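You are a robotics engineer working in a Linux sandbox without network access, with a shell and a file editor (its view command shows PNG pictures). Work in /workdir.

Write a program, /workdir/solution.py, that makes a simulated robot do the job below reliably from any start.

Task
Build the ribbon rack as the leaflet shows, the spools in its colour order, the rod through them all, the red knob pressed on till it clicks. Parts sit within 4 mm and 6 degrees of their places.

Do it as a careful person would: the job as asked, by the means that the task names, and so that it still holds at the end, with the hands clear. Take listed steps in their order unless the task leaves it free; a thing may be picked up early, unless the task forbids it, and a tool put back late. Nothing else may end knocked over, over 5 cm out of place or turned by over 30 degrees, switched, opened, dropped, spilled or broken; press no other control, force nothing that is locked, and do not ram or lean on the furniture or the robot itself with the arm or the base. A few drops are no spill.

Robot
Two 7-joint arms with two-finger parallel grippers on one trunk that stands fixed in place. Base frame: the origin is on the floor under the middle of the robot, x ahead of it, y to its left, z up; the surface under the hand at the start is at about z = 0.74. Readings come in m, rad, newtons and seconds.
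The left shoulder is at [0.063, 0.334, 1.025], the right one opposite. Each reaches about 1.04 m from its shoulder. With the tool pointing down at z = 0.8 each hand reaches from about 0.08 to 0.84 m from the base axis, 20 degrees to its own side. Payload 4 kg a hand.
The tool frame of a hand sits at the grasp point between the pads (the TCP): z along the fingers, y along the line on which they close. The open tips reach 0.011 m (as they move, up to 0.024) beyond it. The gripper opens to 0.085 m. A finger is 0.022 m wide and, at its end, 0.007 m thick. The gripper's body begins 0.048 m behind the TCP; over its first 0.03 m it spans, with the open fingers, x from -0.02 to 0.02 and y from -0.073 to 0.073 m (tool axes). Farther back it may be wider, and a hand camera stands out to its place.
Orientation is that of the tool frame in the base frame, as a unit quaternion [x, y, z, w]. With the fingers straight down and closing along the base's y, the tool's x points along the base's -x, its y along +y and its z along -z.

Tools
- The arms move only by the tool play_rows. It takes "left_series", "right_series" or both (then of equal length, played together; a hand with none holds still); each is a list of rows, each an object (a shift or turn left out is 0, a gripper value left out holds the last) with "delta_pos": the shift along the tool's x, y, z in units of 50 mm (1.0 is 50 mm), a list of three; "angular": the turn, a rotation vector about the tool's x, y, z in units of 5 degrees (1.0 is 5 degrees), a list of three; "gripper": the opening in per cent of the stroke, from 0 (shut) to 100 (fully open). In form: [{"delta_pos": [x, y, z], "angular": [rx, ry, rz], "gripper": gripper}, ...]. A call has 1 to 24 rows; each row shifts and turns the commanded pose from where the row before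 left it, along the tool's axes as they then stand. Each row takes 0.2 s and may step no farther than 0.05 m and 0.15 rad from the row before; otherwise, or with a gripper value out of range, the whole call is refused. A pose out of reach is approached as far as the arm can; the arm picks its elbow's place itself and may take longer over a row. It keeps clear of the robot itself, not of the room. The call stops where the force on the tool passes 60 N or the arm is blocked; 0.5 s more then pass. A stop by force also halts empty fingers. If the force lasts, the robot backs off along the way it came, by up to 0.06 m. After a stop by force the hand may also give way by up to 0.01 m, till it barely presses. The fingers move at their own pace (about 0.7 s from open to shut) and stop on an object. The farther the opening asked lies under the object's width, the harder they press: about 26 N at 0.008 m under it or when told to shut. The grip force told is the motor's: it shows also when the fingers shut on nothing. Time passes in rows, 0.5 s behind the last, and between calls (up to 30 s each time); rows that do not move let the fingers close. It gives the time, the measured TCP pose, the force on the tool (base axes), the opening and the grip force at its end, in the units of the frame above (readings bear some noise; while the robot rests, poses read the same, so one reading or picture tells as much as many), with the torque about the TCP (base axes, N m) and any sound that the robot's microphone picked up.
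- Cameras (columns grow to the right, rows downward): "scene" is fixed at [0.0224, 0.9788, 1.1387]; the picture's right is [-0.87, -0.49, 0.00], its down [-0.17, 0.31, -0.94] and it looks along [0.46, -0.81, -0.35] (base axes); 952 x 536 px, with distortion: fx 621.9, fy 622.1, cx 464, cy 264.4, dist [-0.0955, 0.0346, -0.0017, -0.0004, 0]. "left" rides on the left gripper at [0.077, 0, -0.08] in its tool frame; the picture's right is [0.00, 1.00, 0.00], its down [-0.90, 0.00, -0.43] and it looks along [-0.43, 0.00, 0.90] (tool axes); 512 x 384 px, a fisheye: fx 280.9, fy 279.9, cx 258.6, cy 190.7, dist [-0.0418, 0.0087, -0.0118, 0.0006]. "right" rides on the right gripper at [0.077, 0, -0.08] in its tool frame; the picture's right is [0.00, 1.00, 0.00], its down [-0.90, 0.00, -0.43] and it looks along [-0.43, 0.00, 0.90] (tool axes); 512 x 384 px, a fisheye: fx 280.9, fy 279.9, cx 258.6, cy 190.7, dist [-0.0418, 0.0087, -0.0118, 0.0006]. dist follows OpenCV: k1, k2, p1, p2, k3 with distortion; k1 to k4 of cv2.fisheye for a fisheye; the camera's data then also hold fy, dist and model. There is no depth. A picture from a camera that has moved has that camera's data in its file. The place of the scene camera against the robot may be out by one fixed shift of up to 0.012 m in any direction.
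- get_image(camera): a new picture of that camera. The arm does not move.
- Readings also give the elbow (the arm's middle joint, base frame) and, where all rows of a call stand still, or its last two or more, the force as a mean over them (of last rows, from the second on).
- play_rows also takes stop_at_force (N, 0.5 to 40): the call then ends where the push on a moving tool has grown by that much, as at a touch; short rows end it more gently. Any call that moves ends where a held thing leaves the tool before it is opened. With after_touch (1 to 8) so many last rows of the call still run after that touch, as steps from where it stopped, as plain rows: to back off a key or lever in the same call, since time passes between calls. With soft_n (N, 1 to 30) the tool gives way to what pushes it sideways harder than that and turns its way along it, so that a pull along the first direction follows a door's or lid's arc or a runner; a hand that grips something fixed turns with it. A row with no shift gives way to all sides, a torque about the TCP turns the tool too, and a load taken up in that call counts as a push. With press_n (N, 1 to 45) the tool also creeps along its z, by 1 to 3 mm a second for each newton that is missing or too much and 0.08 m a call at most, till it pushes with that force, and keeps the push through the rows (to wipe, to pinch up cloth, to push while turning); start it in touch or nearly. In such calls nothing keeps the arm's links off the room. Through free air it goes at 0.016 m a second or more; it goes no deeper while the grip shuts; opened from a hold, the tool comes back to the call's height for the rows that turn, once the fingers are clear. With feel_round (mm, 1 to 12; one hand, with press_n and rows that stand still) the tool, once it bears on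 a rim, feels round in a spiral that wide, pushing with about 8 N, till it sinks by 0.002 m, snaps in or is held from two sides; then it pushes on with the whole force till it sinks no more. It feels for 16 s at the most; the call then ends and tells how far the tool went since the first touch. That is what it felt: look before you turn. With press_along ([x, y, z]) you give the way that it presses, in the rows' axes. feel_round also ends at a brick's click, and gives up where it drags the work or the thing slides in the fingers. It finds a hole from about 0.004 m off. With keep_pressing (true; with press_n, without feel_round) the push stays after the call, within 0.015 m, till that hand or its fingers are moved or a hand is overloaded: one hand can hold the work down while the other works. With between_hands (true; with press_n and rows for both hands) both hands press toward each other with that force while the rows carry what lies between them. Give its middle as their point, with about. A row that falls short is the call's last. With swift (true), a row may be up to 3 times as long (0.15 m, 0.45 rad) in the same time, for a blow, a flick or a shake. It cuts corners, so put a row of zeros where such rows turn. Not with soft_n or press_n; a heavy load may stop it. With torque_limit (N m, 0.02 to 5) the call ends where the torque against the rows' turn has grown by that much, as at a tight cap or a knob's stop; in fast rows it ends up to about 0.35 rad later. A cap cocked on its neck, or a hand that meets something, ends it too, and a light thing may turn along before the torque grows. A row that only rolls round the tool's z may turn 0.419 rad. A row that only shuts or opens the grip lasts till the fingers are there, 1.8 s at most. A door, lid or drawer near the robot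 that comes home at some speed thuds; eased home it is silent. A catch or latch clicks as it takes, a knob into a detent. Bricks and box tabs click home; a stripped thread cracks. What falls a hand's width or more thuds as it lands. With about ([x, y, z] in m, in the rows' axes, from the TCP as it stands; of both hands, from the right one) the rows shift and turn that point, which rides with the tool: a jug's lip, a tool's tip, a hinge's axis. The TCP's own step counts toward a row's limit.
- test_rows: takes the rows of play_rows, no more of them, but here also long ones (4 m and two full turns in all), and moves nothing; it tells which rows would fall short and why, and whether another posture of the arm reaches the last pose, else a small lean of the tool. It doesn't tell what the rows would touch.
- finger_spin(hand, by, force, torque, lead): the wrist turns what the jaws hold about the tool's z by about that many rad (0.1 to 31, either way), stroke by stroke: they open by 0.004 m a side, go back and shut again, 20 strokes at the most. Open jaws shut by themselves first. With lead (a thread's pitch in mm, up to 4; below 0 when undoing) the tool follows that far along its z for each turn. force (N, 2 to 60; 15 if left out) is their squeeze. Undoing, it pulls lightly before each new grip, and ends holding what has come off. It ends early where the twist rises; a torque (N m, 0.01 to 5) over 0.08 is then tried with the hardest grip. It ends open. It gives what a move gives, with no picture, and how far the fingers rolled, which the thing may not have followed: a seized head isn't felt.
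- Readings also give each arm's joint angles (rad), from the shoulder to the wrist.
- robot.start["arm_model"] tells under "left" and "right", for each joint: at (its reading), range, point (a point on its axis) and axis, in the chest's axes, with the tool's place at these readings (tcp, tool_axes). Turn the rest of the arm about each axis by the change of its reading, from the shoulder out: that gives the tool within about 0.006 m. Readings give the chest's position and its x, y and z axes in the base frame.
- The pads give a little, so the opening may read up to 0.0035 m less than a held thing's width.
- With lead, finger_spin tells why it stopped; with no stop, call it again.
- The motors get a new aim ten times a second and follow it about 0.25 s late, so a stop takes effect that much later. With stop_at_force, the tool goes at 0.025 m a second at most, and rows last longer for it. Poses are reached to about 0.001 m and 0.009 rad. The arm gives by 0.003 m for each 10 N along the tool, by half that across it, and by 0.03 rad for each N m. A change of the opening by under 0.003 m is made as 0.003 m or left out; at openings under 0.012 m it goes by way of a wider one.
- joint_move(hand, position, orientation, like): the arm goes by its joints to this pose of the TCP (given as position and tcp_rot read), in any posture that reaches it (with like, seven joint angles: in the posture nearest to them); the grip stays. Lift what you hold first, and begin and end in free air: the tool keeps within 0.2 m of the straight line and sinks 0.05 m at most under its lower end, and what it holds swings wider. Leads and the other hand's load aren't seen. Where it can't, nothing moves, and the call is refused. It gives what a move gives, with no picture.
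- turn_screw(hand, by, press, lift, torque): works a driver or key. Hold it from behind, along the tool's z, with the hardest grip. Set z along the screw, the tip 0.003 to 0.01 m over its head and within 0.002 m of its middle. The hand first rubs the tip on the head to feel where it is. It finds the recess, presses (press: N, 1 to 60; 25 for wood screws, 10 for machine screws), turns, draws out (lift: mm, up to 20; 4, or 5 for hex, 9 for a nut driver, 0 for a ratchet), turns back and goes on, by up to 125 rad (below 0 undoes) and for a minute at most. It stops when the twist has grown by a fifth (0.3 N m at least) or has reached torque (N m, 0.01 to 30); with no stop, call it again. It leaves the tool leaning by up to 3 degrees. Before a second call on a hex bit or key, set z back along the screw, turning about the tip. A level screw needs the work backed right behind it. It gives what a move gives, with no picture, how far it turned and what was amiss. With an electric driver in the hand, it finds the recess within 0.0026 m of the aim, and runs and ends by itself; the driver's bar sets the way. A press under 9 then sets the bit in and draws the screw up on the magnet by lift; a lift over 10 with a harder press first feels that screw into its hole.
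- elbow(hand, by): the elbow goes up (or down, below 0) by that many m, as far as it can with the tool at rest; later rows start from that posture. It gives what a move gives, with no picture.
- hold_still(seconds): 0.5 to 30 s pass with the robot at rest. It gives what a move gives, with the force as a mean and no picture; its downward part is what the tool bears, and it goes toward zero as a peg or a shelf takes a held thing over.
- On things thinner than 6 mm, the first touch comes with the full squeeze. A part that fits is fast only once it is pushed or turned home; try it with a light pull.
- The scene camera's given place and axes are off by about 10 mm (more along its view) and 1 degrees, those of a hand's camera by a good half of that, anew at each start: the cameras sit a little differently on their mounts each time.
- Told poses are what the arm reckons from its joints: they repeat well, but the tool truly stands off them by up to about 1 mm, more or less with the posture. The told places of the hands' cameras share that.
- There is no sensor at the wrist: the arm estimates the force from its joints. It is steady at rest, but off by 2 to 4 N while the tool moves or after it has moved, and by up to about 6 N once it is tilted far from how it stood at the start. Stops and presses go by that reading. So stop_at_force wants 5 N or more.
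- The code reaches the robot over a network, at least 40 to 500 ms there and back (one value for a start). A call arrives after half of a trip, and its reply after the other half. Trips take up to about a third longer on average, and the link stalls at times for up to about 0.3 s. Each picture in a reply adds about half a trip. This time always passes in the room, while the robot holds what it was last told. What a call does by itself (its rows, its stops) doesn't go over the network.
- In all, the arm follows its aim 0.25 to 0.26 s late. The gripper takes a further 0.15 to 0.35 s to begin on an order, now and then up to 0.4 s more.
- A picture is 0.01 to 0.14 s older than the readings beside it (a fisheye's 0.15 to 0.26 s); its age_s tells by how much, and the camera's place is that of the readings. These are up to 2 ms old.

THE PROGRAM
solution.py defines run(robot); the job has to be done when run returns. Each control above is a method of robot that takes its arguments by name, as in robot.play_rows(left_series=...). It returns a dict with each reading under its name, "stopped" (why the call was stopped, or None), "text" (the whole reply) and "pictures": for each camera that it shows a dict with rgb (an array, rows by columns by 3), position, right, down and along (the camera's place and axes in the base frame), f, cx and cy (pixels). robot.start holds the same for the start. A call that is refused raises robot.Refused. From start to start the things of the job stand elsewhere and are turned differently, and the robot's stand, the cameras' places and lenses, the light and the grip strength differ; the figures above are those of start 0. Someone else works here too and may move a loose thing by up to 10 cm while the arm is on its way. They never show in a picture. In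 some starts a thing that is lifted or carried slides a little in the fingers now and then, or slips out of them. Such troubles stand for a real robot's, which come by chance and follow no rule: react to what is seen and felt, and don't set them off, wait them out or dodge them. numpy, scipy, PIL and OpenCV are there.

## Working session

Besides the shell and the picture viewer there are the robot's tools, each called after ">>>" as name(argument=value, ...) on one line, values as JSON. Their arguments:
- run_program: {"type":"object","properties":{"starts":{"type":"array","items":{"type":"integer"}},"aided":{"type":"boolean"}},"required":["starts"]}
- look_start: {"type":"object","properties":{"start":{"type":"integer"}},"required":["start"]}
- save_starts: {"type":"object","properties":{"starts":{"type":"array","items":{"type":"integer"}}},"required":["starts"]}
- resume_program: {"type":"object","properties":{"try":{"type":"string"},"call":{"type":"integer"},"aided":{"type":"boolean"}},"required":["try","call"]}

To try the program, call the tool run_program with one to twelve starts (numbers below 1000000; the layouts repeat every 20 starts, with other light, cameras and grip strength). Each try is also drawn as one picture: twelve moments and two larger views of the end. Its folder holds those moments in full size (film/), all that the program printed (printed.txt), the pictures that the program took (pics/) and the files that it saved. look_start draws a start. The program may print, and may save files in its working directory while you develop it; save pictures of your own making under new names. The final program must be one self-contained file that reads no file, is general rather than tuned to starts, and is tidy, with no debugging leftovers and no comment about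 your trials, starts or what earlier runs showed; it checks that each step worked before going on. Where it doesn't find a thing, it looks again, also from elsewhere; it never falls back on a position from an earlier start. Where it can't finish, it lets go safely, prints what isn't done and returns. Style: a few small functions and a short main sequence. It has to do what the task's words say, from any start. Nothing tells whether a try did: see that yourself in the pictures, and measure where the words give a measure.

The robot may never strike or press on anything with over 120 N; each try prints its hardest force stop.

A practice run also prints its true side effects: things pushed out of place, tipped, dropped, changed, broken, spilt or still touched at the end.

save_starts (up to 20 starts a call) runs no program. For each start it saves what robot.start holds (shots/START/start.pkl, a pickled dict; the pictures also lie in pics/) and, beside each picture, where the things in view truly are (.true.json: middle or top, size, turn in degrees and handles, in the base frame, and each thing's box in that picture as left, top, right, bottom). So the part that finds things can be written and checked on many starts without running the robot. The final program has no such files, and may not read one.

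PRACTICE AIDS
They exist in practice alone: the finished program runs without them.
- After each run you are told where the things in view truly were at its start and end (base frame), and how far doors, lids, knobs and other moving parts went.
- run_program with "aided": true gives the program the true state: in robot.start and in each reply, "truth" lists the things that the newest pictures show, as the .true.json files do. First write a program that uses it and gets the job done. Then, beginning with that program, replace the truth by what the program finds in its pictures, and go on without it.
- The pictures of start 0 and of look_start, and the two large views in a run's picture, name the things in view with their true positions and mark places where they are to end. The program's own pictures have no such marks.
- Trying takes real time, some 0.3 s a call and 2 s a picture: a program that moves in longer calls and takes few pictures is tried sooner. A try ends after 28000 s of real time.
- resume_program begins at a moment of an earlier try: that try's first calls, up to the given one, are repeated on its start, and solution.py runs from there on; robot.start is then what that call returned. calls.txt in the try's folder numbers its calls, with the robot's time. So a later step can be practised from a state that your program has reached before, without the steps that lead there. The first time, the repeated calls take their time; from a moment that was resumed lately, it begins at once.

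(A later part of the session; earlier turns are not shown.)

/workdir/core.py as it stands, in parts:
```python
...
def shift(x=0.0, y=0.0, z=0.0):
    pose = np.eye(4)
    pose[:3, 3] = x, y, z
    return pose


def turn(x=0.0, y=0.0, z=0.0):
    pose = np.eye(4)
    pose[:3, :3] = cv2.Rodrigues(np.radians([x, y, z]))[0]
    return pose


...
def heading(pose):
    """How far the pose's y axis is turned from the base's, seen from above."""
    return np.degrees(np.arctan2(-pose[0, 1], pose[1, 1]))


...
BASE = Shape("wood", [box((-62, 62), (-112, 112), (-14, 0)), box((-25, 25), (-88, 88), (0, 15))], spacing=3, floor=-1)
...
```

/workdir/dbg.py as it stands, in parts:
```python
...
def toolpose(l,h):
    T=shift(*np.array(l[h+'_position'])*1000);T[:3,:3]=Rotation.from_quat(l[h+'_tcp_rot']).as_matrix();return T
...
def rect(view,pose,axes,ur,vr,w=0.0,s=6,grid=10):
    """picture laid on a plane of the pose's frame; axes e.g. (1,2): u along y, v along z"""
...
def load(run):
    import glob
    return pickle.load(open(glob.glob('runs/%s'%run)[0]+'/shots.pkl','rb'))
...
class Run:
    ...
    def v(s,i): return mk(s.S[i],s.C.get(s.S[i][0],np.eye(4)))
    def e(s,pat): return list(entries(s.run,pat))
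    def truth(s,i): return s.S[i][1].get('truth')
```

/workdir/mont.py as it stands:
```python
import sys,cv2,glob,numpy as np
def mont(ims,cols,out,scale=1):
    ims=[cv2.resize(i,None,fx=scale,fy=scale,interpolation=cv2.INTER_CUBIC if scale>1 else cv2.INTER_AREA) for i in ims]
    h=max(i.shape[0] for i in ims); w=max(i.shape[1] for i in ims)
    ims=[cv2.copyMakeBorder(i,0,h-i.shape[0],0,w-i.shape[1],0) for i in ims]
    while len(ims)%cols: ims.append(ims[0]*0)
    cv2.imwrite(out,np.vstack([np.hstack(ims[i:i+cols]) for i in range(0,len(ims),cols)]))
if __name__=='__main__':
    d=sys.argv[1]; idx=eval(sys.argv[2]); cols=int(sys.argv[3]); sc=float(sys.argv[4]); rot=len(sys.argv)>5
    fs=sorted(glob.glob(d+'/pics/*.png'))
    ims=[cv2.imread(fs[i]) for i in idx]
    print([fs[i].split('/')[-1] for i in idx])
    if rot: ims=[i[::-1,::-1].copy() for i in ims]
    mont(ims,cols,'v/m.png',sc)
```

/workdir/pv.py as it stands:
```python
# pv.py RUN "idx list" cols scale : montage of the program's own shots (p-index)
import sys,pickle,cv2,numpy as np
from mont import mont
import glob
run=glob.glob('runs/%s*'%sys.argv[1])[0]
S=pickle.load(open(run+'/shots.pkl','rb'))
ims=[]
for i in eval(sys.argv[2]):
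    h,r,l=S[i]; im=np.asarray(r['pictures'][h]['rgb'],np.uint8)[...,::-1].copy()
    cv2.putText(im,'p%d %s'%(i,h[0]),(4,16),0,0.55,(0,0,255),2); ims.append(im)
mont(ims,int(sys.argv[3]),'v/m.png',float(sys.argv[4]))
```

View /workdir/v/m.png

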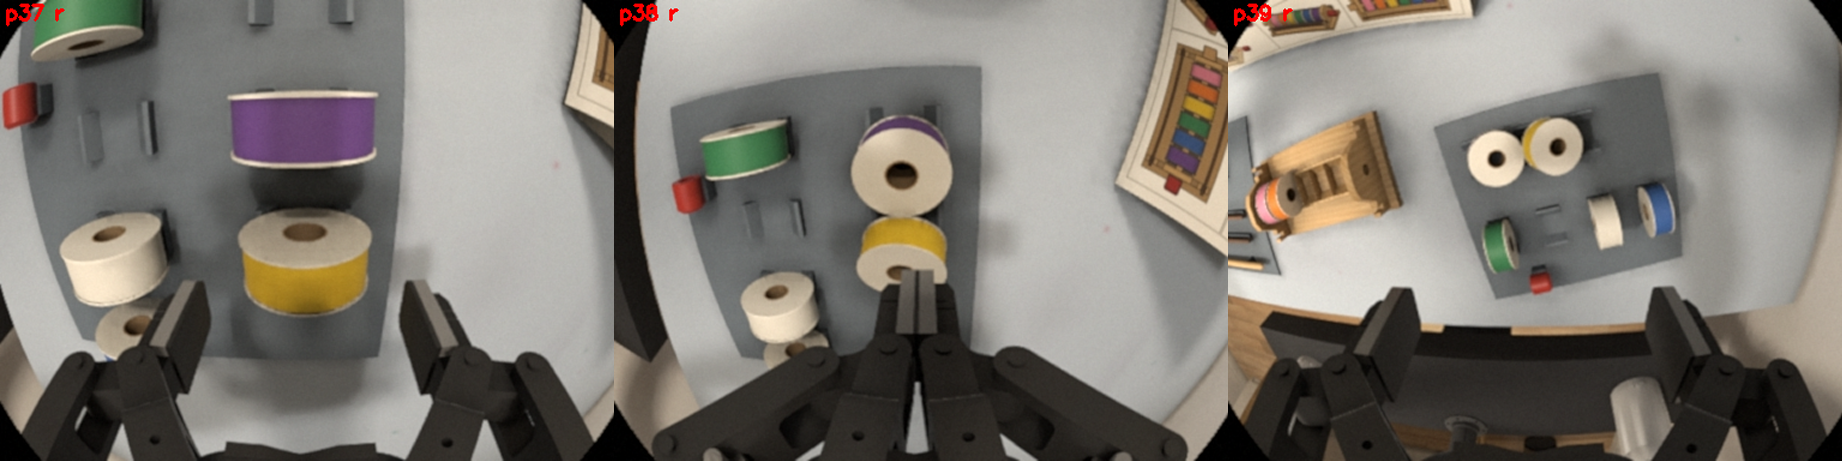

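```bash
cd /workdir
grep -a -e 'rod' -e 'base right' runs/012_start16/log.txt | sed -n '5,22p' | cut -c1-200; echo; grep -a -e 'end' -e gripped -e 'down' runs/012_start16/log.txt | head -14 | cut -c1-220; echo; grep -a -e 'rod' -e 'base right' -e knob -e pressed -e pulled runs/012_start9/log.txt | sed -n '5,40p' | cut -c1-170
```

```text
#316 p62 pick rod 1.00 [0.01 0.04 0.07] <339.6 289.1 763.9 h21.06>{spool rod [340, 289, 764] y-158.0 t90}
#328 p65 measure rod [1.39 -0.42 -2.35 0.01 0.22 -0.46] [0.15 0.75 -0.03] [20 46 209 4 7 30 9 65 46 30 38 59] [43 70 210 4 9 40 9 74 53 30 59 78] <472.9 265.8 805.6 h3.42>{spool rod [474, 264, 804] y-
#338 p66 base right 191 206 [-0.26 -0.23 -0.04] <486.9 11.3 754.0 h3.09>{ribbon ra [488, 11, 754] y-87.0 t0}
#339 p66 rod False [1.18 204.21 -0.44 -0.07 -0.12 -0.14] <476.9 219.3 783.1 h2.95>{spool rod [477, 217, 783] y-172.0 t90}
#340 p67 base right 185 207 [0.02 -0.01 0] <486.9 11.3 754.0 h3.09>{ribbon ra [488, 11, 754] y-87.0 t0}
#341 p67 rod False [0.19 180.34 -0.75 -0.07 -0.12 -0.14] <477.2 195.4 782.8 h2.95>{spool rod [477, 193, 782] y-169.0 t89}
#342 p68 base right 184 206 [0.01 -0.08 0] <486.9 11.3 754.0 h3.09>{ribbon ra [488, 11, 754] y-87.0 t0}
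#343 p68 rod False [0.12 149.37 -0.65 -0.16 -0.18 -0.05] <478.8 164.4 782.8 h3.04>{spool rod [479, 162, 783] y-169.0 t89}
#344 p69 base right 189 206 [-0.03 0.04 0.03] <486.9 11.3 754.0 h3.12>{ribbon ra [488, 11, 754] y-87.0 t0}
#345 p69 rod False [0.13 120.3 -0.04 -0.07 -0.12 -0.17] <480.3 135.4 783.5 h2.95>{spool rod [480, 133, 783] y-169.0 t89}
#346 p70 base right 195 206 [0.01 -0.04 -0] <486.9 11.3 754.0 h3.12>{ribbon ra [488, 11, 754] y-87.0 t0}
#347 p70 rod False [-0.29 90.61 0.05 -0.16 -0.18 -0.07] <481.5 105.7 783.5 h3.04>{spool rod [482, 103, 783] y-169.0 t89}
#348 p71 base right 188 206 [0.02 -0.04 0.07] <486.9 11.2 754.0 h3.18>{ribbon ra [488, 11, 754] y-87.0 t0}
#349 p71 rod False [-0.13 59.5 0.16 -0.07 -0.12 -0.23] <483.3 74.6 783.7 h2.95>{spool rod [483, 73, 784] y-168.0 t89}
#350 p72 base right 190 206 [-0.06 0.07 0.04] <486.9 11.3 754.0 h3.23>{ribbon ra [488, 11, 754] y-87.0 t0}
#351 p72 rod False [-0.37 35.5 0.55 -0.16 -0.18 -0.18] <484.3 50.7 784.0 h3.04>{spool rod [484, 48, 784] y-169.0 t89}
#352 p73 base right 184 197 [-0.02 -0.05 -0.05] <486.8 11.2 754.0 h3.18>{ribbon ra [488, 11, 754] y-87.0 t0}
#353 p73 rod False [0.45 14.9 0.82 -0.15 -0.14 0.11] <486.2 30.1 784.3 h3.28>{spool rod [486, 28, 784] y-169.0 t89}

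#16 p6 survey knob 0.77 0.53 <314.9 -269.7 765.0 h0.94>{red end k [318, -272, 765] y111.0 t90}
#29 p13 survey right end 0.93 0.95 <536.2 319.3 784.0 h23.04>{rack end [537, 317, 784] y-67.0 t0}
#29 p13 survey left end 0.92 0.79 <497.0 412.2 784.0 h22.79>{rack end [498, 409, 784] y-67.0 t0}
#31 p14 pick right end 0.90 [0.3 -1.64 -0.13] <537.1 317.9 784.0 h22.90>{rack end [537, 317, 784] y-67.0 t0}
#33 p15 pick right end 0.95 [-2.52 0.04 -0.06] <534.8 317.0 784.0 h22.84>{rack end [537, 317, 784] y-67.0 t0}
#36 p15 gripped 10.10 [0.23 0.07 0.04 0.16 -0.2 -0.12]
#42 p17 measure right end [2.01 0.43 -0.11 -0.03 -0.25 -0.22] [0.02 -0.79 0.07] [70 142 86 230] [71 164 86 230] <480.9 161.2 825.6 h3.55>{rack end [481, 161, 826] y-87.0 t0}
#65 p18 down True [0.19 -0.55 0.36 -0.03 0.37 -0.06]
#68 p19 placed right end <492.4 -83.9 780.0 h3.15>{rack end [493, -84, 780] y-87.0 t0} 0.79 [-0.33 0.6 0.26 -0.05 -0.09 -0.59]
#71 p20 pick left end 0.92 [-3.31 -2.52 -0.26] <494.9 408.6 784.0 h22.53>{rack end [498, 409, 784] y-67.0 t0}
#73 p21 pick left end 0.94 [0.75 0.01 0.34] <495.6 408.9 784.0 h22.87>{rack end [498, 409, 784] y-67.0 t0}
#76 p21 gripped 10.10 [-0.01 0.23 -0.28 -0.09 -0.14 0.38]
#82 p23 measure left end [2.44 0.04 26.15 -0.26 -0.88 -0.19] [-0.37 1.2 -0.2] [62 178 65 28 194 52] [68 211 65 31 197 62] <480.7 161.7 799.5 h3.40>{rack end [481, 161, 798] y-87.0 t1}
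#102 p24 down True [0.65 -0.98 1.35 -0.28 -0.04 0.05]

#345 p66 measure rod [0.13 0.57 -1.33 -0.02 -0.38 0.4] [-0.07 -0.74 0.14] [27 46 189 0 1 33 9 61 50 26 32 56] [32 78 189 6 3 47 9 76 58 26 47 79] <462.8 293.7 804.9 h-6.2
#356 p67 base right 172 209 [-0.74 0.21 -0.06] <435.8 39.5 754.0 h-5.77>{ribbon ra [436, 40, 754] y-96.0 t0}
#357 p67 rod False [0.59 203.93 0.55 0.03 0.21 -0.09] <457.3 246.3 784.0 h-5.86>{spool rod [457, 246, 783] y-7.0 t90}
#358 p68 base right 177 210 [-0.1 -0.39 -0.01] <435.7 39.1 754.0 h-5.78>{ribbon ra [436, 40, 754] y-96.0 t0}
#359 p68 rod False [0.24 180.27 0.25 0.13 0.15 0.02] <454.5 222.4 783.7 h-5.76>{spool rod [455, 222, 783] y-9.0 t90}
#360 p69 base right 175 211 [0.05 -0.03 -0.02] <435.7 39.1 754.0 h-5.80>{ribbon ra [436, 40, 754] y-96.0 t0}
#361 p69 rod False [0.64 149.39 -0.05 0.03 0.21 -0.06] <451.9 191.6 783.4 h-5.86>{spool rod [452, 191, 783] y-14.0 t90}
#362 p70 base right 172 210 [-0.01 -0.04 -0.05] <435.7 39.0 754.0 h-5.84>{ribbon ra [436, 40, 754] y-96.0 t0}
#363 p70 rod False [0.72 120 0.25 0.03 0.21 -0.01] <449.1 162.3 783.7 h-5.86>{spool rod [449, 162, 783] y-13.0 t90}
#364 p71 base right 183 210 [-0.02 -0.03 -0.02] <435.7 39.0 754.0 h-5.86>{ribbon ra [436, 40, 754] y-96.0 t0}
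#365 p71 rod False [0.57 89.86 0.25 0.03 0.21 0.01] <445.9 132.3 783.7 h-5.86>{spool rod [446, 132, 783] y-14.0 t90}
#366 p72 base right 176 210 [0.06 -0.08 0.05] <435.8 38.9 754.0 h-5.81>{ribbon ra [436, 40, 754] y-96.0 t0}
#367 p72 rod False [0.96 60.62 0.35 0.03 0.21 -0.04] <443.3 103.1 783.8 h-5.86>{spool rod [443, 103, 783] y-15.0 t90}
#368 p73 base right 188 210 [-0.04 0.08 -0.1] <435.7 39.0 754.0 h-5.92>{ribbon ra [436, 40, 754] y-96.0 t0}
#369 p73 rod False [1.51 35.08 0.45 0.03 0.21 0.06] <441.3 77.7 783.9 h-5.86>{spool rod [442, 77, 783] y-14.0 t90}
#370 p74 base right 176 202 [0.06 -0.02 0.04] <435.8 39.0 754.0 h-5.88>{ribbon ra [436, 40, 754] y-96.0 t0}
#371 p74 rod False [0.86 14.07 0.39 0.11 0.27 -0.15] <438.5 56.9 783.9 h-6.03>{spool rod [439, 56, 784] y-14.0 t90}
#372 p75 base right 124 205 [-0.4 -3.33 0.07] <435.4 35.6 754.0 h-5.81>{ribbon ra [436, 40, 754] y-96.0 t0}
#373 p75 rod False [2.33 1.52 0.91 0.2 0.09 0.14] <438.3 40.9 784.4 h-5.67>{spool rod [438, 41, 784] y-12.0 t90}
#374 p76 base right 134 206 [1.12 -3.1 0.16] <436.5 32.6 754.0 h-5.65>{ribbon ra [437, 39, 754] y-96.0 t0}
#376 p77 pick knob 0.94 [0.18 -1.32 0.04] <305.5 -211.6 765.0 h-5.85>{red end k [307, -210, 765] y84.0 t90}
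#378 p78 pick knob 0.99 [0.1 -0.06 1.29] <305.6 -211.6 765.0 h-4.56>{red end k [307, -210, 765] y84.0 t90}
#387 p79 measure knob [-0.8 0.09 -0.06 -0.01 2.1 0.04] [0.19 4.35 0.02] [43 6 22 0 3] [48 17 34 0 20] <420.8 -114.0 783.9 h-5.48>{red end k [421, -112, 783] y152.0 t90}
#395 p79 knob [-0.31 -14.77 -0.93 -0.15 0.11 0.72] <423.7 -92.2 782.6 h-4.91>{red end k [424, -91, 781] y-95.0 t88}
#416 p79 pressed True 20.23 [1 -5.25 -0.22 -1.54 0.3 0.08] <425.9 -82.9 783.3 h-5.55>{red end k [426, -83, 783] y55.0 t90}
#426 p79 pulled -7.29 [-0.37 -6.55 0.41 0.42 0.06 0.56] <424.4 -84.0 783.9 h-5.07>{red end k [425, -84, 783] y11.0 t90}
```

```bash
cd /workdir && t() { sed -n "$2p" runs/$1/trace.txt | sed 's/; the commanded.*//' | cut -c1-130; echo; }; t 012_start16 75,80; python - <<'E'
from dbg import *
R=Run('012_start16')
for i in (13,15,16,20,21,22,23,24,25,26):
    print(i,[(t['name'][:8],[round(c*1000) for c in t['centre']],t['yaw']) for t in R.truth(i) if 'parts b' in t['name'] or 'rack end' in t['name']])
print(R.truth(13)[0])
print(R.S[13][1].keys())
E
grep -a -h 'measure' runs/01[12]_start*/log.txt | awk '{ for(i=1;i<=NF;i++) if ($i ~ /^\[/) {a=i;break}; gsub(/\[/,"",$a); if ($a>3||$a<-3||$(a+2)>3||$(a+2)<-3||$(a+4)>2.5||$(a+4)<-2.5) print }' | cut -c1-140;  python pv.py 012_start16 "[20,21,22,75]" 4 0.9
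```

```text
75 t98.4 l [495.7 408.7 813.3] [0.981, 0.195, -0.002, 0.001] F[0.1, -1.1, 2.2] w0.032 {'stop_at_force': 7.0} 
76 t100.0 l [495.7 408.7 813.3] [0.981, 0.195, -0.001, 0.001] F[0.1, -1.2, 2.3] w0.0101  
77 t101.2 l [496 409.3 833.1] [0.981, 0.195, -0.001, 0.001] F[-0.1, -1.3, -1.2] w0.0101  
78 t102.2 l [495.6 408.7 854.3] [0.981, 0.195, -0.001, 0.001] F[1.0, 0.6, -1.6] w0.0101  
79 t104.8 l [478.9 161.9 853.9] [1.0, 0.028, -0.001, 0.001] F[-0.5, -0.5, 0.2] w0.0101  
80 picture p22 left

13 [('rack end', [498, 409, 784], -67.0), ('rack end', [537, 317, 784], -67.0), ('rack par', [452, 335, 750], -67.0)]
15 [('rack end', [498, 409, 784], -67.0), ('rack end', [537, 317, 784], -67.0), ('rack par', [452, 335, 750], -67.0)]
16 [('rack end', [498, 409, 784], -67.0), ('rack end', [481, 161, 826], -87.0), ('rack par', [452, 335, 750], -67.0)]
20 [('rack end', [498, 409, 784], -67.0), ('rack end', [493, -84, 780], -87.0), ('rack par', [452, 335, 750], -67.0)]
21 [('rack end', [498, 409, 784], -67.0), ('rack end', [493, -84, 780], -87.0), ('rack par', [452, 335, 750], -67.0)]
22 [('rack end', [481, 161, 797], -87.0), ('rack end', [493, -84, 780], -87.0), ('rack par', [445, 330, 750], -69.0)]
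23 [('rack end', [481, 161, 798], -87.0), ('rack end', [493, -84, 780], -87.0), ('rack par', [445, 330, 750], -69.0)]
24 [('rack end', [460, 106, 812], -87.0), ('rack end', [493, -84, 780], -87.0), ('rack par', [445, 330, 750], -69.0)]
25 [('rack end', [482, 107, 780], -87.0), ('rack end', [493, -85, 780], -87.0), ('rack par', [445, 330, 750], -69.0)]
26 [('rack end', [482, 107, 780], -87.0), ('rack end', [493, -85, 780], -87.0), ('rack par', [445, 330, 750], -69.0)]
{'name': 'ribbon rack base', 'centre': [0.488, 0.011, 0.754], 'size': [0.224, 0.124, 0.029], 'yaw': -87.0, 'tilt': 0, 'foot_top_z': [0.74, 0.769]}
dict_keys(['stopped', 'text', 'taken', 'truth', 'pictures'])
#47 p17 measure right end 1.73 0.61 16.08 -0.1 -3.04 -0.1] [0.09 0.62 0.18] [54 148 99 230] [59 170 99 230] <445.8 333.4 808.7 h-6.89>{rack 
#114 p27 measure left end 0.34 -0.3 24.27 0.01 -1.06 -0.49] [-0.57 1.31 0.51] [57 161 68 31 190 64] [67 191 68 38 192 69] <444.7 334.0 800.5
#157 p32 measure pink spool -0.79 -0.54 -0.7 0.02 1.1 -0.14] [-0.82 0.11 0.1] [96 42 88 32] [145 43 108 40] <432.5 257.7 854.0 h-5.38>{pink 
#180 p36 measure orange spool 1.55 -1.05 -3.29 0.03 -1 0.22] [-0.11 -0.74 0.45] [91 53 49 16] [150 64 72 40] <428.5 230.5 856.2 h-5.73>{oran
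#208 p40 measure yellow spool 2.36 -0.59 -3.2 0.02 -1.16 0.25] [0.25 -0.35 -0.3] [87 126 6 13] [149 128 25 21] <425.1 201.5 856.5 h-5.51>{ye
#227 p44 measure green spool -0.79 -1.25 -0.29 0.04 1.58 -0.03] [-0.16 -0.73 -0.08] [102 100 0 22] [148 101 0 39] <423.7 169.3 853.1 h-5.23>
#253 p48 measure blue spool -0.23 -0.6 -1.21 0.02 1.42 -0.15] [0.13 -0.01 -0.02] [97 112 0 0] [146 112 0 0] <420.6 140.8 854.9 h-5.36>{blue 
#277 p52 measure purple spool -0.67 -1.3 1.32 0.04 1.37 -0.1] [-0.38 1.91 0.08] [102 95 40 0] [149 95 57 0] <416.9 111.1 852.7 h-5.73>{purpl
#304 p57 measure far bar -0.36 0.33 -1.91 0.06 0.32 0.3] [1.18 -0.27 -0.04] [104 119 146 2 19 6 26 48] [113 145 146 3 24 6 40 64] <474.7 180
#336 p62 measure near bar -1.2 -0.14 -1.81 0.1 0.31 0.06] [-0.76 0.04 0.2] [105 146 38 9 19 127 36 31] [109 152 38 9 25 127 55 41] <378.5 18
#400 p81 measure knob 0.65 -1.06 -0.78 0.09 3.08 -0.69] [0.17 -1.23 -0.31] [51 4 33 0 4] [51 6 53 0 14] <410.8 40.8 784.8 h-4.58>{red end k 
#121 p28 measure pink spool -0.85 -1.03 1.59 0.04 0.69 -0.01] [-0.05 0.93 0.04] [130 61 0 15] [165 61 0 15] <535.2 248.9 851.9 h1.33>{pink r
#144 p32 measure orange spool -0.87 -0.59 -1.16 0.02 1.18 0.02] [-0.52 1.51 0.18] [110 105 50 10] [159 112 78 20] <535.9 219.6 852.6 h1.17>{
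#191 p40 measure green spool -0.77 -0.58 0.57 0.02 0.47 0.39] [-0.27 -0.12 0.06] [100 105 0 23] [147 105 0 34] <537.8 162.9 852.8 h1.07>{gre
#242 p48 measure purple spool -0.76 -0.28 0.77 0.01 1.32 -0.18] [0.12 1.48 -0.2] [97 95 39 0] [143 97 56 0] <537.7 104.6 852.0 h1.48>{purple
#333 p64 measure rod -0.53 -0.67 0.22 0.02 -0.23 -0.47] [1.82 0.66 -0.04] [44 98 17 0 10 14 7 38 56 63 49 39] [46 135 20 0 38 18 7 47 60 63 
#373 p77 measure knob -0.72 -1.07 -0.09 0.09 1.54 -0.3] [-1.12 -4.01 -0.11] [40 0 19 0 2] [45 4 54 0 12] <541.1 32.8 784.0 h1.52>{red end k 
#378 p79 measure knob -0.29 0.41 -0.96 -0.03 1.16 -0.11] [-0.28 -4.34 -0.28] [56 0 21 0 8] [60 4 56 0 10] <541.3 33.5 783.6 h1.22>{red end k
#383 p81 measure knob -0.01 -0.28 1.19 0.02 0.53 -0.12] [0.02 -4.33 -0.23] [45 0 25 0 8] [47 4 73 0 8] <540.7 32.6 782.8 h1.18>{red end k [5
#56 p23 measure right end 3.13 0.4 -0.5 0.05 -0.73 -0.56] [-0.41 0.62 0.04] [77 118 76 230] [84 126 76 230] <493.8 202.4 826.0 h-7.82>{rack 
#210 p46 measure green spool -0.6 0.56 0.04 -0.02 0.47 0.04] [0.34 1.51 -0.07] [97 97 0 29] [148 97 1 38] <468.6 43.7 853.1 h-9.13>{green ri
#250 p52 measure blue spool -1.12 0.35 -0.28 -0.01 1.12 0.14] [0.01 -0 -0] [91 110 0 0] [145 111 0 0] <464.3 15.0 853.6 h-9.71>{blue ribb [4
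#338 p66 measure near bar -0.03 -0.15 -1 0.2 0.37 -0.04] [0.77 -0.34 0.01] [172 145 83 0 10 125 37 29] [185 151 83 1 17 126 56 41] <420.6 67
#418 p87 measure knob -0.51 0.13 0.88 -0.01 0.5 0.02] [0.68 -1.2 -0.78] [32 4 16 0 7] [47 7 53 0 14] <445.2 -86.3 783.1 h-9.81>{red end k [4
#423 p89 measure knob -0.49 0.59 -0.41 -0.05 0.83 0.11] [-0.33 -1.8 -0.03] [28 0 18 0 5] [49 6 53 0 15] <444.7 -86.7 784.2 h-10.00>{red end 
#126 p28 measure pink spool -0.26 0.55 -0.29 -0.02 0.7 -0.16] [0.91 -0.9 -0.06] [111 55 78 37] [146 57 110 40] <523.3 130.0 851.5 h19.70>{pi
#147 p32 measure orange spool -0.6 0.55 0.73 -0.02 0.48 0.32] [-1.46 -0.93 0.21] [98 42 58 28] [145 66 100 41] <533.5 101.2 852.1 h19.32>{or
#175 p36 measure yellow spool 1.8 0.13 -3.82 -0.01 -0.99 -0.19] [-1.05 2.12 -0.11] [87 118 12 14] [149 127 37 21] <540.4 74.6 857.1 h19.98>{
#226 p44 measure blue spool -0.38 0.62 -0.86 -0.02 0.39 -0.12] [0.74 0.26 -0.1] [99 113 0 0] [147 113 0 0] <561.1 19.9 853.5 h19.50>{blue ri
#254 p48 measure purple spool 0.86 0.24 -3.16 -0.01 -0.68 -0.06] [-1.08 -0.59 -0.04] [92 98 32 0] [153 98 41 0] <571.0 -5.8 856.4 h19.44>{pu
#284 p53 measure far bar -0.96 1.66 -1.92 -0.12 0.08 -0.27] [1.87 0.23 -0.15] [98 47 138 21 16 6 49 28] [126 60 144 22 24 6 69 37] <593.5 77
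#354 p68 measure rod -1.1 -0.52 -1.41 0.05 -0.89 0.39] [-0.42 0 -0.02] [3 53 64 0 10 0 8 33 43 65 33 50] [17 54 64 0 16 28 9 33 54 70 37 86]
#42 p17 measure right end -0.14 -0.62 -0.66 -0.22 0.06 0.19] [0.03 -0.21 0.37] [83 124 87 229] [84 137 87 230] <433.8 222.3 825.3 h2.33>{rac
#202 p40 measure green spool -0.05 1.28 -1.98 -0.03 0.38 0.02] [-0.27 -0.14 -0.01] [91 114 0 27] [144 115 0 42] <443.8 57.9 854.6 h3.06>{gre
#276 p53 measure far bar -0.75 -0.08 -0.04 0.04 0.81 0.28] [-0.68 -0.73 -0.45] [188 119 144 7 24 6 32 45] [204 157 144 7 31 6 51 67] <490.8 
#302 p58 measure near bar -0.18 0.41 0.02 -0.22 0.84 0.31] [0.34 0.04 0.2] [227 152 80 1 20 132 41 30] [243 170 80 1 23 136 58 57] <393.4 70
#372 p77 measure knob 0.53 0.92 -3.01 -0.08 2.16 0.39] [-0.03 0.49 0.05] [36 6 38 0 3] [49 6 54 0 14] <449.0 -73.8 786.3 h2.85>{red end k [4
#130 p28 measure pink spool -1.1 -0.45 2.19 0.01 0.68 0.23] [-0.83 2.91 0.02] [96 49 95 22] [147 50 108 40] <457.8 204.2 852.8 h9.59>{pink r
#165 p34 measure orange spool -0.5 -0.6 0.99 0.02 0.35 0.05] [1.32 2.3 -0.2] [93 57 73 7] [145 69 86 39] <461.4 175.8 852.8 h10.09>{orange r
#47 p17 measure right end 2.2 0.65 -3.82 0.16 0.15 -0.13] [0.43 1.2 0.1] [110 92 73 230] [114 116 92 230] <566.8 211.5 827.9 h-9.16>{rack en
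#128 p28 measure pink spool -1.22 -0.98 1.38 0.03 1.19 0.12] [2.19 2.74 -0.34] [80 45 69 31] [146 46 84 43] <551.7 134.0 851.5 h-10.10>{pink
#206 p43 measure green spool -1.3 -0.27 0.14 0.01 1.04 0.36] [-0.29 0.15 -0.08] [112 102 0 14] [147 102 0 29] <538.3 49.9 851.6 h-10.66>{gre
#260 p51 measure purple spool -0.43 -0.9 -0.36 0.02 1.24 0.21] [-0.92 0.46 0.32] [105 78 32 0] [148 90 41 0] <528.5 -5.4 852.1 h-10.60>{purp
#291 p56 measure far bar -0.35 -0.33 -0.47 0.09 0.46 0.06] [-1.03 -1.16 -0.3] [193 106 147 12 21 5 23 30] [208 128 147 13 24 6 53 68] <589.1
#338 p64 measure near bar -0.65 -0.16 -0.26 0.04 -1.95 -0.05] [-0 0.56 -0.01] [188 124 83 0 21 126 17 23] [197 137 84 1 27 126 51 41] <491.6
#408 p83 measure knob -1.41 -0.87 -0.68 0.07 2.73 -0.16] [-0.13 -1.24 0.02] [54 3 38 0 3] [59 7 57 0 17] <513.8 -79.3 784.2 h-9.83>{red end 
#130 p28 measure pink spool -0.96 -0.46 0.22 0.01 0.75 -0.07] [-0.49 0.84 0.43] [96 52 68 36] [140 52 101 39] <448.8 132.0 853.7 h-3.66>{pin
#158 p32 measure orange spool -0.86 -0.49 0.79 0.01 1.16 -0.38] [0.22 -0.24 0.05] [90 68 60 34] [133 68 77 39] <446.6 104.9 852.7 h-2.94>{or
#176 p36 measure yellow spool 1.93 -0.08 -3.36 0 -1.3 0.29] [-0.31 0.89 -0.04] [88 130 1 20] [139 131 16 22] <445.9 77.7 856.9 h-3.37>{yello
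#220 p44 measure blue spool -0.53 -0.53 0.17 0.02 0.94 -0.16] [-0.04 0 -0.13] [87 119 0 0] [137 120 0 0] <442.0 18.0 853.0 h-3.08>{blue ribb
#243 p48 measure purple spool -0.05 -0.68 0.49 0.02 0.93 0.26] [-0.15 0.44 -0.07] [82 101 44 0] [137 101 59 0] <439.7 -10.0 852.4 h-3.75>{pu
#268 p53 measure far bar -1 0.83 -1.41 0.04 0.38 0.19] [1.05 -1.13 -0.23] [169 128 141 10 18 6 44 47] [185 159 142 10 18 6 64 65] <491.7 58.
#364 p77 measure knob -1.06 -0.78 -1.76 0.07 2.36 -0.32] [0.66 -0.14 -0.12] [42 5 38 0 2] [49 6 53 0 13] <434.3 -85.6 785.8 h-2.76>{red end 
#197 p40 measure green spool -0.1 -0.06 0.56 0 0.84 -0.07] [0.92 -1.89 -0.15] [101 103 0 23] [148 103 0 34] <424.1 93.6 851.3 h-4.71>{green 
#243 p48 measure purple spool -0.05 -0.25 -0.09 0.01 0.79 0.16] [-0.11 1.13 0.07] [106 50 50 0] [149 93 58 0] <420.4 36.0 851.5 h-5.10>{purp
#265 p51 GAVE UP stopped in row 1 (left hand): the held thing left the tool; the commanded pose is now the measured one
#82 p23 measure left end 2.44 0.04 26.15 -0.26 -0.88 -0.19] [-0.37 1.2 -0.2] [62 178 65 28 194 52] [68 211 65 31 197 62] <480.7 161.7 799.5 
#122 p29 measure pink spool -0.29 -0.48 0.87 0.02 0.58 0.12] [0.04 -1.16 -0.03] [105 65 65 32] [147 66 108 40] <482.8 84.9 852.6 h2.88>{pink
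#171 p37 measure yellow spool 3.36 -0.16 -3.87 0.01 -1.65 0.08] [-0.21 -0.13 0.05] [89 123 53 23] [153 123 70 24] <486.5 27.8 854.9 h3.15>{y
#194 p41 measure green spool -0.13 -0.26 -1.69 0.01 -0.06 -0.18] [-0.1 -0.93 0.2] [91 110 0 22] [149 110 1 25] <487.2 -3.3 854.3 h3.42>{gree
#220 p45 measure blue spool -0.93 -0.4 0.77 0.01 1.56 -0.04] [0.07 0 -0.06] [95 113 0 0] [139 113 0 0] <488.1 -35.1 850.5 h3.36>{blue ribb [
#240 p49 measure purple spool -0.72 -0.48 1.22 0.02 1.53 0.15] [0.14 0.91 -0.12] [87 99 29 0] [142 99 33 0] <490.5 -63.1 850.9 h3.51>{purple
#270 p54 measure far bar -1.29 -0.66 0.34 0.09 -0.42 0.01] [-1.1 1.41 -0.02] [21 99 106 26 22 6 29 49] [34 124 106 30 26 6 44 64] <534.6 11.
#298 p59 measure near bar -1.26 -0.7 1.41 0.07 1.18 0.13] [0.53 -1.25 0.2] [60 130 84 1 23 136 40 37] [69 143 84 2 31 136 51 61] <435.7 8.2 
#364 p78 measure rod -0.44 -0.34 0.16 0.03 -0.3 0.27] [-0.32 9.31 1.01] [27 61 211 0 7 21 0 21 22 32 7 61] [43 72 214 3 11 34 8 73 60 33 68 
#46 p17 measure right end -0.75 0.82 -0.49 -0.28 0.46 0.57] [-0.51 -0.7 0.16] [83 161 105 230] [97 181 105 230] <511.3 202.0 825.0 h11.36>{r
#92 p23 measure left end -1.05 1.03 -0.42 -0.33 -0.33 0.18] [-1.45 0.6 -0] [82 165 68 37 197 42] [100 183 68 40 197 55] <510.3 201.3 823.8 h
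#230 p44 measure blue spool -0.05 -1.28 0.15 0.04 -0.07 0.05] [-0.46 -0.1 0.06] [95 113 0 0] [141 113 0 0] <549.7 14.3 851.4 h11.24>{blue ri
#278 p53 measure far bar -0.45 0.76 0.19 0.02 -0.39 0.1] [0.09 -0.5 -0.03] [96 118 143 0 24 6 21 37] [130 142 143 4 24 6 48 65] <589.3 67.3 
#306 p58 measure near bar -0.53 0.35 0.11 0.11 -0.25 0.21] [0.19 0.28 0.03] [83 131 79 0 19 136 41 41] [120 150 80 0 24 136 58 73] <493.6 47
#338 p64 measure rod -0.01 0.68 -1.54 -0.04 -0.34 -0.03] [-0 -1.08 0.06] [45 74 210 0 0 8 8 44 53 31 35 52] [47 85 215 0 21 22 8 58 57 31 53
#378 p77 measure knob -1.33 -0.35 -0.04 0.03 2.51 -0.39] [0.13 0.42 0.14] [46 8 46 0 3] [47 8 54 0 16] <571.6 -88.9 784.6 h11.60>{red end k 
#42 p17 measure right end -0.39 0.64 -1.42 -0.08 0.46 0.49] [0.09 -0.02 0.2] [98 117 86 230] [109 127 86 230] <462.3 171.0 825.6 h9.03>{rack
#123 p28 measure pink spool -0.11 0.1 -0.08 -0 0.93 0.03] [0.36 -0.06 0.32] [89 48 35 38] [133 48 56 40] <476.5 95.4 853.7 h9.54>{pink ribb 
#147 p32 measure orange spool -0.08 -0.32 -0.41 0.01 0.12 -0.04] [-0.51 -0.93 -0.19] [83 70 35 35] [136 70 36 42] <481.6 68.1 854.3 h9.86>{o
#175 p36 measure yellow spool -0.57 0.51 -2.26 -0.02 -0.56 -0.24] [0.42 1.36 0.01] [84 131 0 15] [134 135 0 24] <487.0 37.1 856.0 h9.58>{yel
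#199 p40 measure green spool -0.21 0.2 -0.23 -0 0.76 -0.2] [-0.41 0.19 -0.07] [88 114 0 22] [125 114 0 32] <491.4 9.5 853.7 h9.61>{green rib
#224 p44 measure blue spool -0.06 0.32 0.08 -0.01 -0.1 0.03] [-0.02 -0 -0.07] [70 119 0 0] [128 119 0 0] <497.2 -18.2 854.0 h9.37>{blue ribb
#248 p48 measure purple spool -0.26 0.49 -0.41 -0.01 0.42 -0.26] [0.36 0.01 0.04] [86 99 50 0] [133 99 68 0] <501.2 -47.4 852.9 h9.50>{purpl
#278 p53 measure far bar -1.6 1.14 -0.34 0.04 0.46 0.01] [-0.64 0.02 -0.22] [140 127 143 12 22 6 40 42] [163 157 145 14 30 6 62 56] <538.3 3
#305 p58 measure near bar -1.5 1.04 2.77 -0.06 1.78 0.11] [0.38 -0.33 0.2] [167 159 83 4 16 129 55 34] [185 177 84 5 23 132 60 47] <439.6 15
#405 p90 measure knob -0.53 0.26 -0.33 -0.02 1.94 -0.3] [0.73 -0.6 0.13] [55 2 33 0 1] [57 4 54 0 10] <512.7 -122.5 784.9 h8.83>{red end k [
#247 p48 measure purple spool -0.17 0.28 0.66 -0.01 0.27 0.15] [-1.39 0.78 0.34] [87 104 45 0] [131 104 59 0] <523.3 -1.5 851.4 h-10.54>{pur
#276 p53 measure far bar -0.15 1.26 0.3 -0.04 0.34 0.25] [1.25 0.44 0.13] [171 141 151 12 13 6 30 42] [191 162 152 13 28 6 45 61] <580.6 62.
#292 p56 measure far bar -0.17 -0.09 -0.3 -0.07 -0.25 -0.02] [-0.43 -0.21 -0.06] [181 151 146 14 23 3 26 28] [194 165 148 16 27 6 45 60] <58
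#391 p80 measure knob -0 0.25 -1.03 -0.02 3.33 0.19] [1.75 0.15 -0.08] [53 3 34 0 2] [53 5 53 0 12] <509.7 -74.8 785.0 h-9.93>{red end k [51
#130 p28 measure pink spool -0.47 -0.53 -0.89 0.02 0.86 -0.23] [-0.22 0.97 0.3] [99 43 86 36] [152 43 110 42] <443.0 143.4 853.1 h-3.66>{pin
#201 p40 measure green spool -0.37 -0.19 -0.11 0.01 0.54 0.2] [-2.17 0.22 -0.03] [102 100 0 16] [155 100 0 29] <438.6 57.0 853.1 h-4.01>{gre
#252 p48 measure purple spool -0.63 0.38 -0.53 -0.01 0.88 0.23] [1.47 0.72 -0.56] [85 90 32 0] [156 90 35 0] <433.1 0.3 854.0 h-4.04>{purple
#278 p53 measure far bar -0.51 0.07 -1.08 0.11 0.44 0.05] [-0.02 -0.02 0.11] [257 105 146 16 14 6 24 45] [264 140 147 16 24 6 53 68] <487.2 
#340 p64 measure rod -1.29 -0.35 0.53 0.02 -0.44 -0.1] [1.68 0.12 0.17] [35 60 194 0 8 1 6 34 48 13 12 60] [38 92 201 0 22 19 9 52 58 14 25 
#383 p76 GAVE UP stopped in row 1 (right hand): the held thing left the tool; the commanded pose is now the measured one
#42 p17 measure right end -1.14 0.04 -0.43 -0.15 -0.06 -0.03] [0.04 -0.86 0.06] [67 135 92 230] [71 159 92 230] <451.0 187.8 824.9 h-6.16>{r
#139 p32 measure orange spool -0.45 -0.4 0.4 0.01 1.04 -0.13] [0 -0.59 -0.03] [99 64 71 37] [148 64 92 40] <439.9 81.0 852.5 h-5.70>{orange 
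#190 p40 measure green spool -0.07 -0.32 -0.3 0.01 0.72 0.02] [0.12 2.25 -0.06] [96 100 0 19] [149 101 0 35] <434.0 23.5 853.0 h-5.70>{green
#202 p42 measure green spool -0.01 0.14 0.43 -0 0.16 -0.28] [-0.14 -0.73 0.04] [101 100 0 23] [150 100 0 40] <434.0 25.5 852.7 h-5.74>{green
#254 p50 measure purple spool -0.66 -0.14 0.95 0.01 0.53 0.15] [-0.22 0.11 0.05] [91 96 34 0] [147 96 45 0] <428.0 -33.5 851.9 h-6.31>{purpl
#285 p55 measure far bar -1.54 1 -1.26 0.04 0.27 0.18] [1.32 0.72 0.01] [67 120 144 0 26 6 29 48] [86 148 147 4 30 6 51 65] <483.4 33.3 838.
#314 p60 measure near bar -0.85 0.79 -0.49 0.01 0.06 0.19] [-0.04 -0.4 0.17] [62 151 39 9 12 129 42 27] [86 163 39 9 23 131 56 44] <387.0 44
#387 p79 measure knob -0.8 0.09 -0.06 -0.01 2.1 0.04] [0.19 4.35 0.02] [43 6 22 0 3] [48 17 34 0 20] <420.8 -114.0 783.9 h-5.48>{red end k [
```

View /workdir/v/m.png

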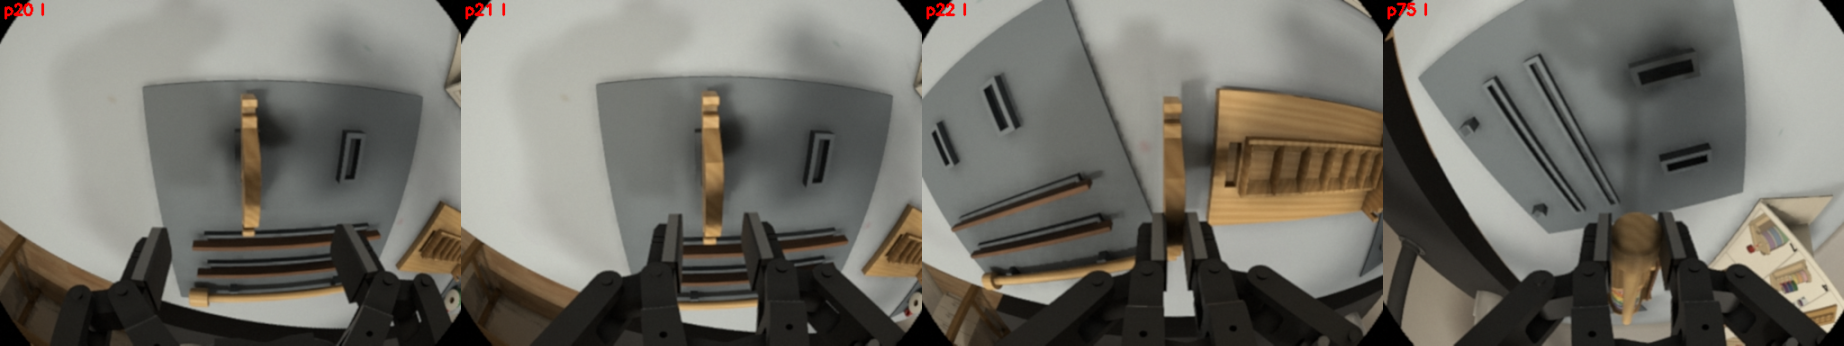

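```bash
cd /workdir
python - <<'E'
from dbg import *
s=pickle.load(open('shots/0/start.pkl','rb'))
m=s['arm_model']['right']
for j in (m['joints'] if 'joints' in m else m): print(j if isinstance(j,str) else (j['at'],j['range'],j['axis']))
R=Run('012_start13')
for i in list(range(0,14,1))+[20,28,30,56,80]:
    h,r,l=R.S[i]; T=toolpose(l,h); sg=1 if h=='left' else -1
    d=T[:3,3]-(62,334*sg,1025); tw=(heading(T)-np.degrees(np.arctan2(d[1],d[0])))%360
    print(h[0],T[:3,3].round(),round(tw),np.degrees(l[h+'_joint angles']).round())
E
```

```text
at
range
point
axis
slides
tcp
tool_axes
r [ 490. -210. 1061.] 164 [  9.  19. -10.  80.   3.  81. -18.]
r [553. 136. 923.] 136 [ 41.  56.  -8.  41.   7.  81. -46.]
r [532.  36. 906.] 72 [  40.   45.    5.   64.   -4.   71. -106.]
r [492.  15. 828.] 141 [ 32.  46. -12.  80.  10.  55. -46.]
r [593.  66. 883.] 233 [ 27.  61. -32.  42.  28.  82.  42.]
r [493. 105. 905.] 224 [ 32.  52. -32.  58.  26.  76.  30.]
r [ 489. -225. 1030.] 166 [  3.  20. -15.  86.   5.  75. -19.]
l [ 490.  355. 1029.] 177 [-7. 18. -4. 88.  1. 74.  2.]
l [544.  -4. 924.] 215 [ 31.  44.  -7.  64.   5.  72. -38.]
l [525.  36. 905.] 143 [ 20.  42. -24.  76.  17.  66.  25.]
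l [484. 114. 829.] 207 [ 23.  37.  -6.  98.   5.  45. -31.]
l [584.  65. 884.] 297 [  36.   46.   19.   69.  -14.   68. -107.]
l [484. 106. 904.] 298 [  41.   32.   19.   93.  -12.   58. -107.]
l [ 490.  355. 1030.] 177 [ 1. 18.  6. 88. -2. 74.  6.]
l [564. 446. 873.] 172 [-10.  37.   5.  87.  -4.  56.  12.]
r [553. 135. 860.] 216 [ 37.  63. -23.  38.  21.  81.  29.]
r [ 597. -184.  865.] 227 [  3.  45. -23.  77.  18.  61.  34.]
r [ 590. -116.  903.] 148 [ 21.  42.  -1.  71.   1.  67. -33.]
r [493.  14. 894.] 131 [ 38.  41.  -1.  76.   1.  64. -49.]
```

```bash
cd /workdir && grep -a -h "stop_at_force.*\['" runs/012_start13/trace.txt | head -2 | cut -c1-420; grep -a -h "feel_round" runs/012_start13/trace.txt | cut -c1-600; python - <<'E'
from dbg import *
s=pickle.load(open('shots/0/start.pkl','rb'))
for h in ('left','right'): print(np.degrees(s['arm_model'][h]['range']).round().tolist())
R=Run('012_start16')
# holders, seen empty
P={n:R.e('pick '+n)[1][1] for n in ('left end','far bar','pink','rod','knob')}
P['left end']=shift(498,409,784)@turn(z=23)
ims=[]
E_=shift(537,317,784)@turn(z=23)
ims.append(rect(R.v(20),E_,(1,0),(-30,30),(-40,40),-26,4)); ims.append(rect(R.v(21),E_,(1,0),(-30,30),(-40,40),-26,4))
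i=R.e('pick orange')[0][0]
j=R.e('pick green')[1][0]; k=R.e('pick blue')[1][0]
ims.append(rect(R.v(k),P['pink'],(1,0),(-30,30),(-40,40),-22,4)); ims.append(rect(R.v(i),P['pink'],(1,0),(-30,30),(-40,40),-22,4))
i=R.e('pick rod')[0][0]
ims.append(rect(R.v(i),P['far bar'],(1,0),(50,110),(-40,40),-3,4)); ims.append(rect(R.v(R.e('pick near bar')[0][0]),P['far bar'],(1,0),(50,110),(-40,40),-3,4))
cv2.imwrite('v/m.png',np.hstack(ims))
E
```

```text
107 t133.8 l [556.4 159.6 809.6] [0.996, -0.084, 0.004, 0.0] F[0.2, 0.0, 0.6] w0.0101 {'press_n': 8, 'feel_round': 3} ['the left tool went since the first touch: [0.002, 0.0005, -0.0117]', 'stopped in row 2 (left hand): it sank and bears again, or is held from two sides; the commanded pose is now the measured one']
[[-175.0, 175.0], [-126.0, 126.0], [-175.0, 175.0], [2.0, 145.0], [-175.0, 175.0], [-117.0, 117.0], [-175.0, 175.0]]
[[-175.0, 175.0], [-126.0, 126.0], [-175.0, 175.0], [2.0, 145.0], [-175.0, 175.0], [-117.0, 117.0], [-175.0, 175.0]]Traceback (most recent call last):
  File "<stdin>", line 6, in <module>
IndexError: list index out of range
```

View /workdir/v/m.png

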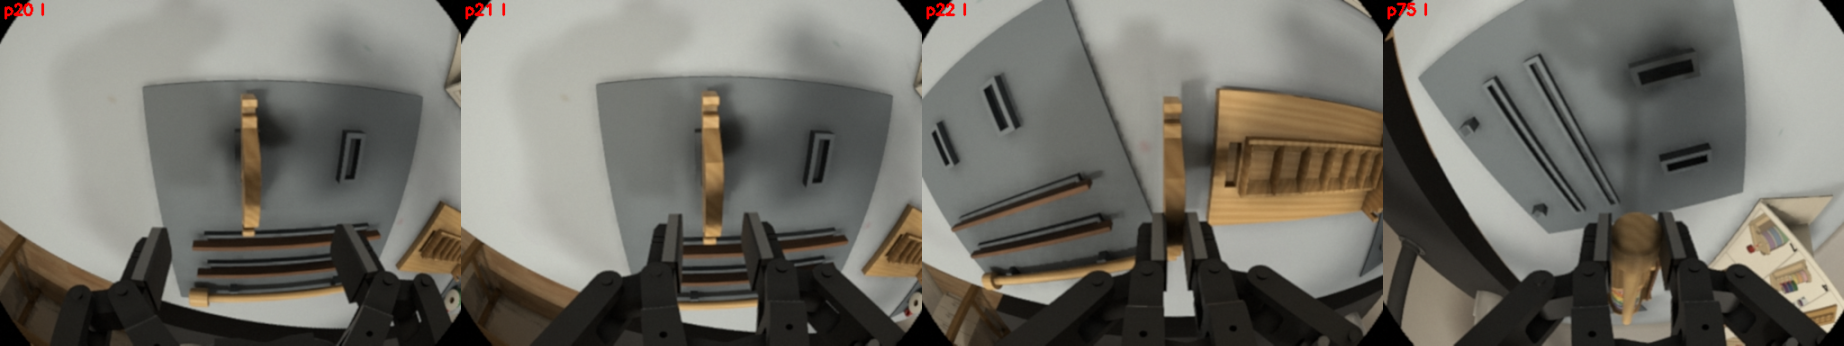

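```bash
cd /workdir && grep -a -h -A2 "stop_at_force.*stopped" runs/012_start13/trace.txt | head -3 | cut -c1-420; python - <<'E'
from dbg import *
R=Run('012_start16')
P={n:R.e('pick '+n)[1][1] for n in ('far bar','pink','rod')}
ims=[]
E_=shift(537,317,784)@turn(z=23)
ims.append(rect(R.v(20),E_,(1,0),(-30,30),(-40,40),-26,4)); ims.append(rect(R.v(21),E_,(1,0),(-30,30),(-40,40),-26,4))
i=R.e('pick orange')[0][0]
k=R.e('pick blue')[1][0]
ims.append(rect(R.v(k),P['pink'],(1,0),(-30,30),(-40,40),-22,4)); ims.append(rect(R.v(i),P['pink'],(1,0),(-30,30),(-40,40),-22,4))
i=R.e('pick rod')[0][0]
ims.append(rect(R.v(i),P['far bar'],(1,0),(50,110),(-40,40),-3,4)); ims.append(rect(R.v(R.e('pick near bar')[0][0]),P['far bar'],(1,0),(50,110),(-40,40),-3,4))
cv2.imwrite('v/m.png',np.hstack(ims))
E
```

```text
70 t87.8 l [521.7 -30.2 808.3] [0.997, -0.082, -0.002, 0.0] F[-1.3, -1.1, -0.9] w0.0101 {'stop_at_force': 7.0} ["stopped in row 8 (left hand): the force on the tool changed by as much as was asked; the commanded pose now lies on the row's line, as far along as the tool got"]
71 t89.0 l [522.1 -30.3 808.2] [0.997, -0.081, -0.002, 0.0] F[-0.7, -2.7, -0.6] w0.0173  
72 t90.5 l [522.1 -30.2 862.5] [0.997, -0.081, -0.002, 0.0] F[-1.2, -0.7, -0.8] w0.0173  
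```

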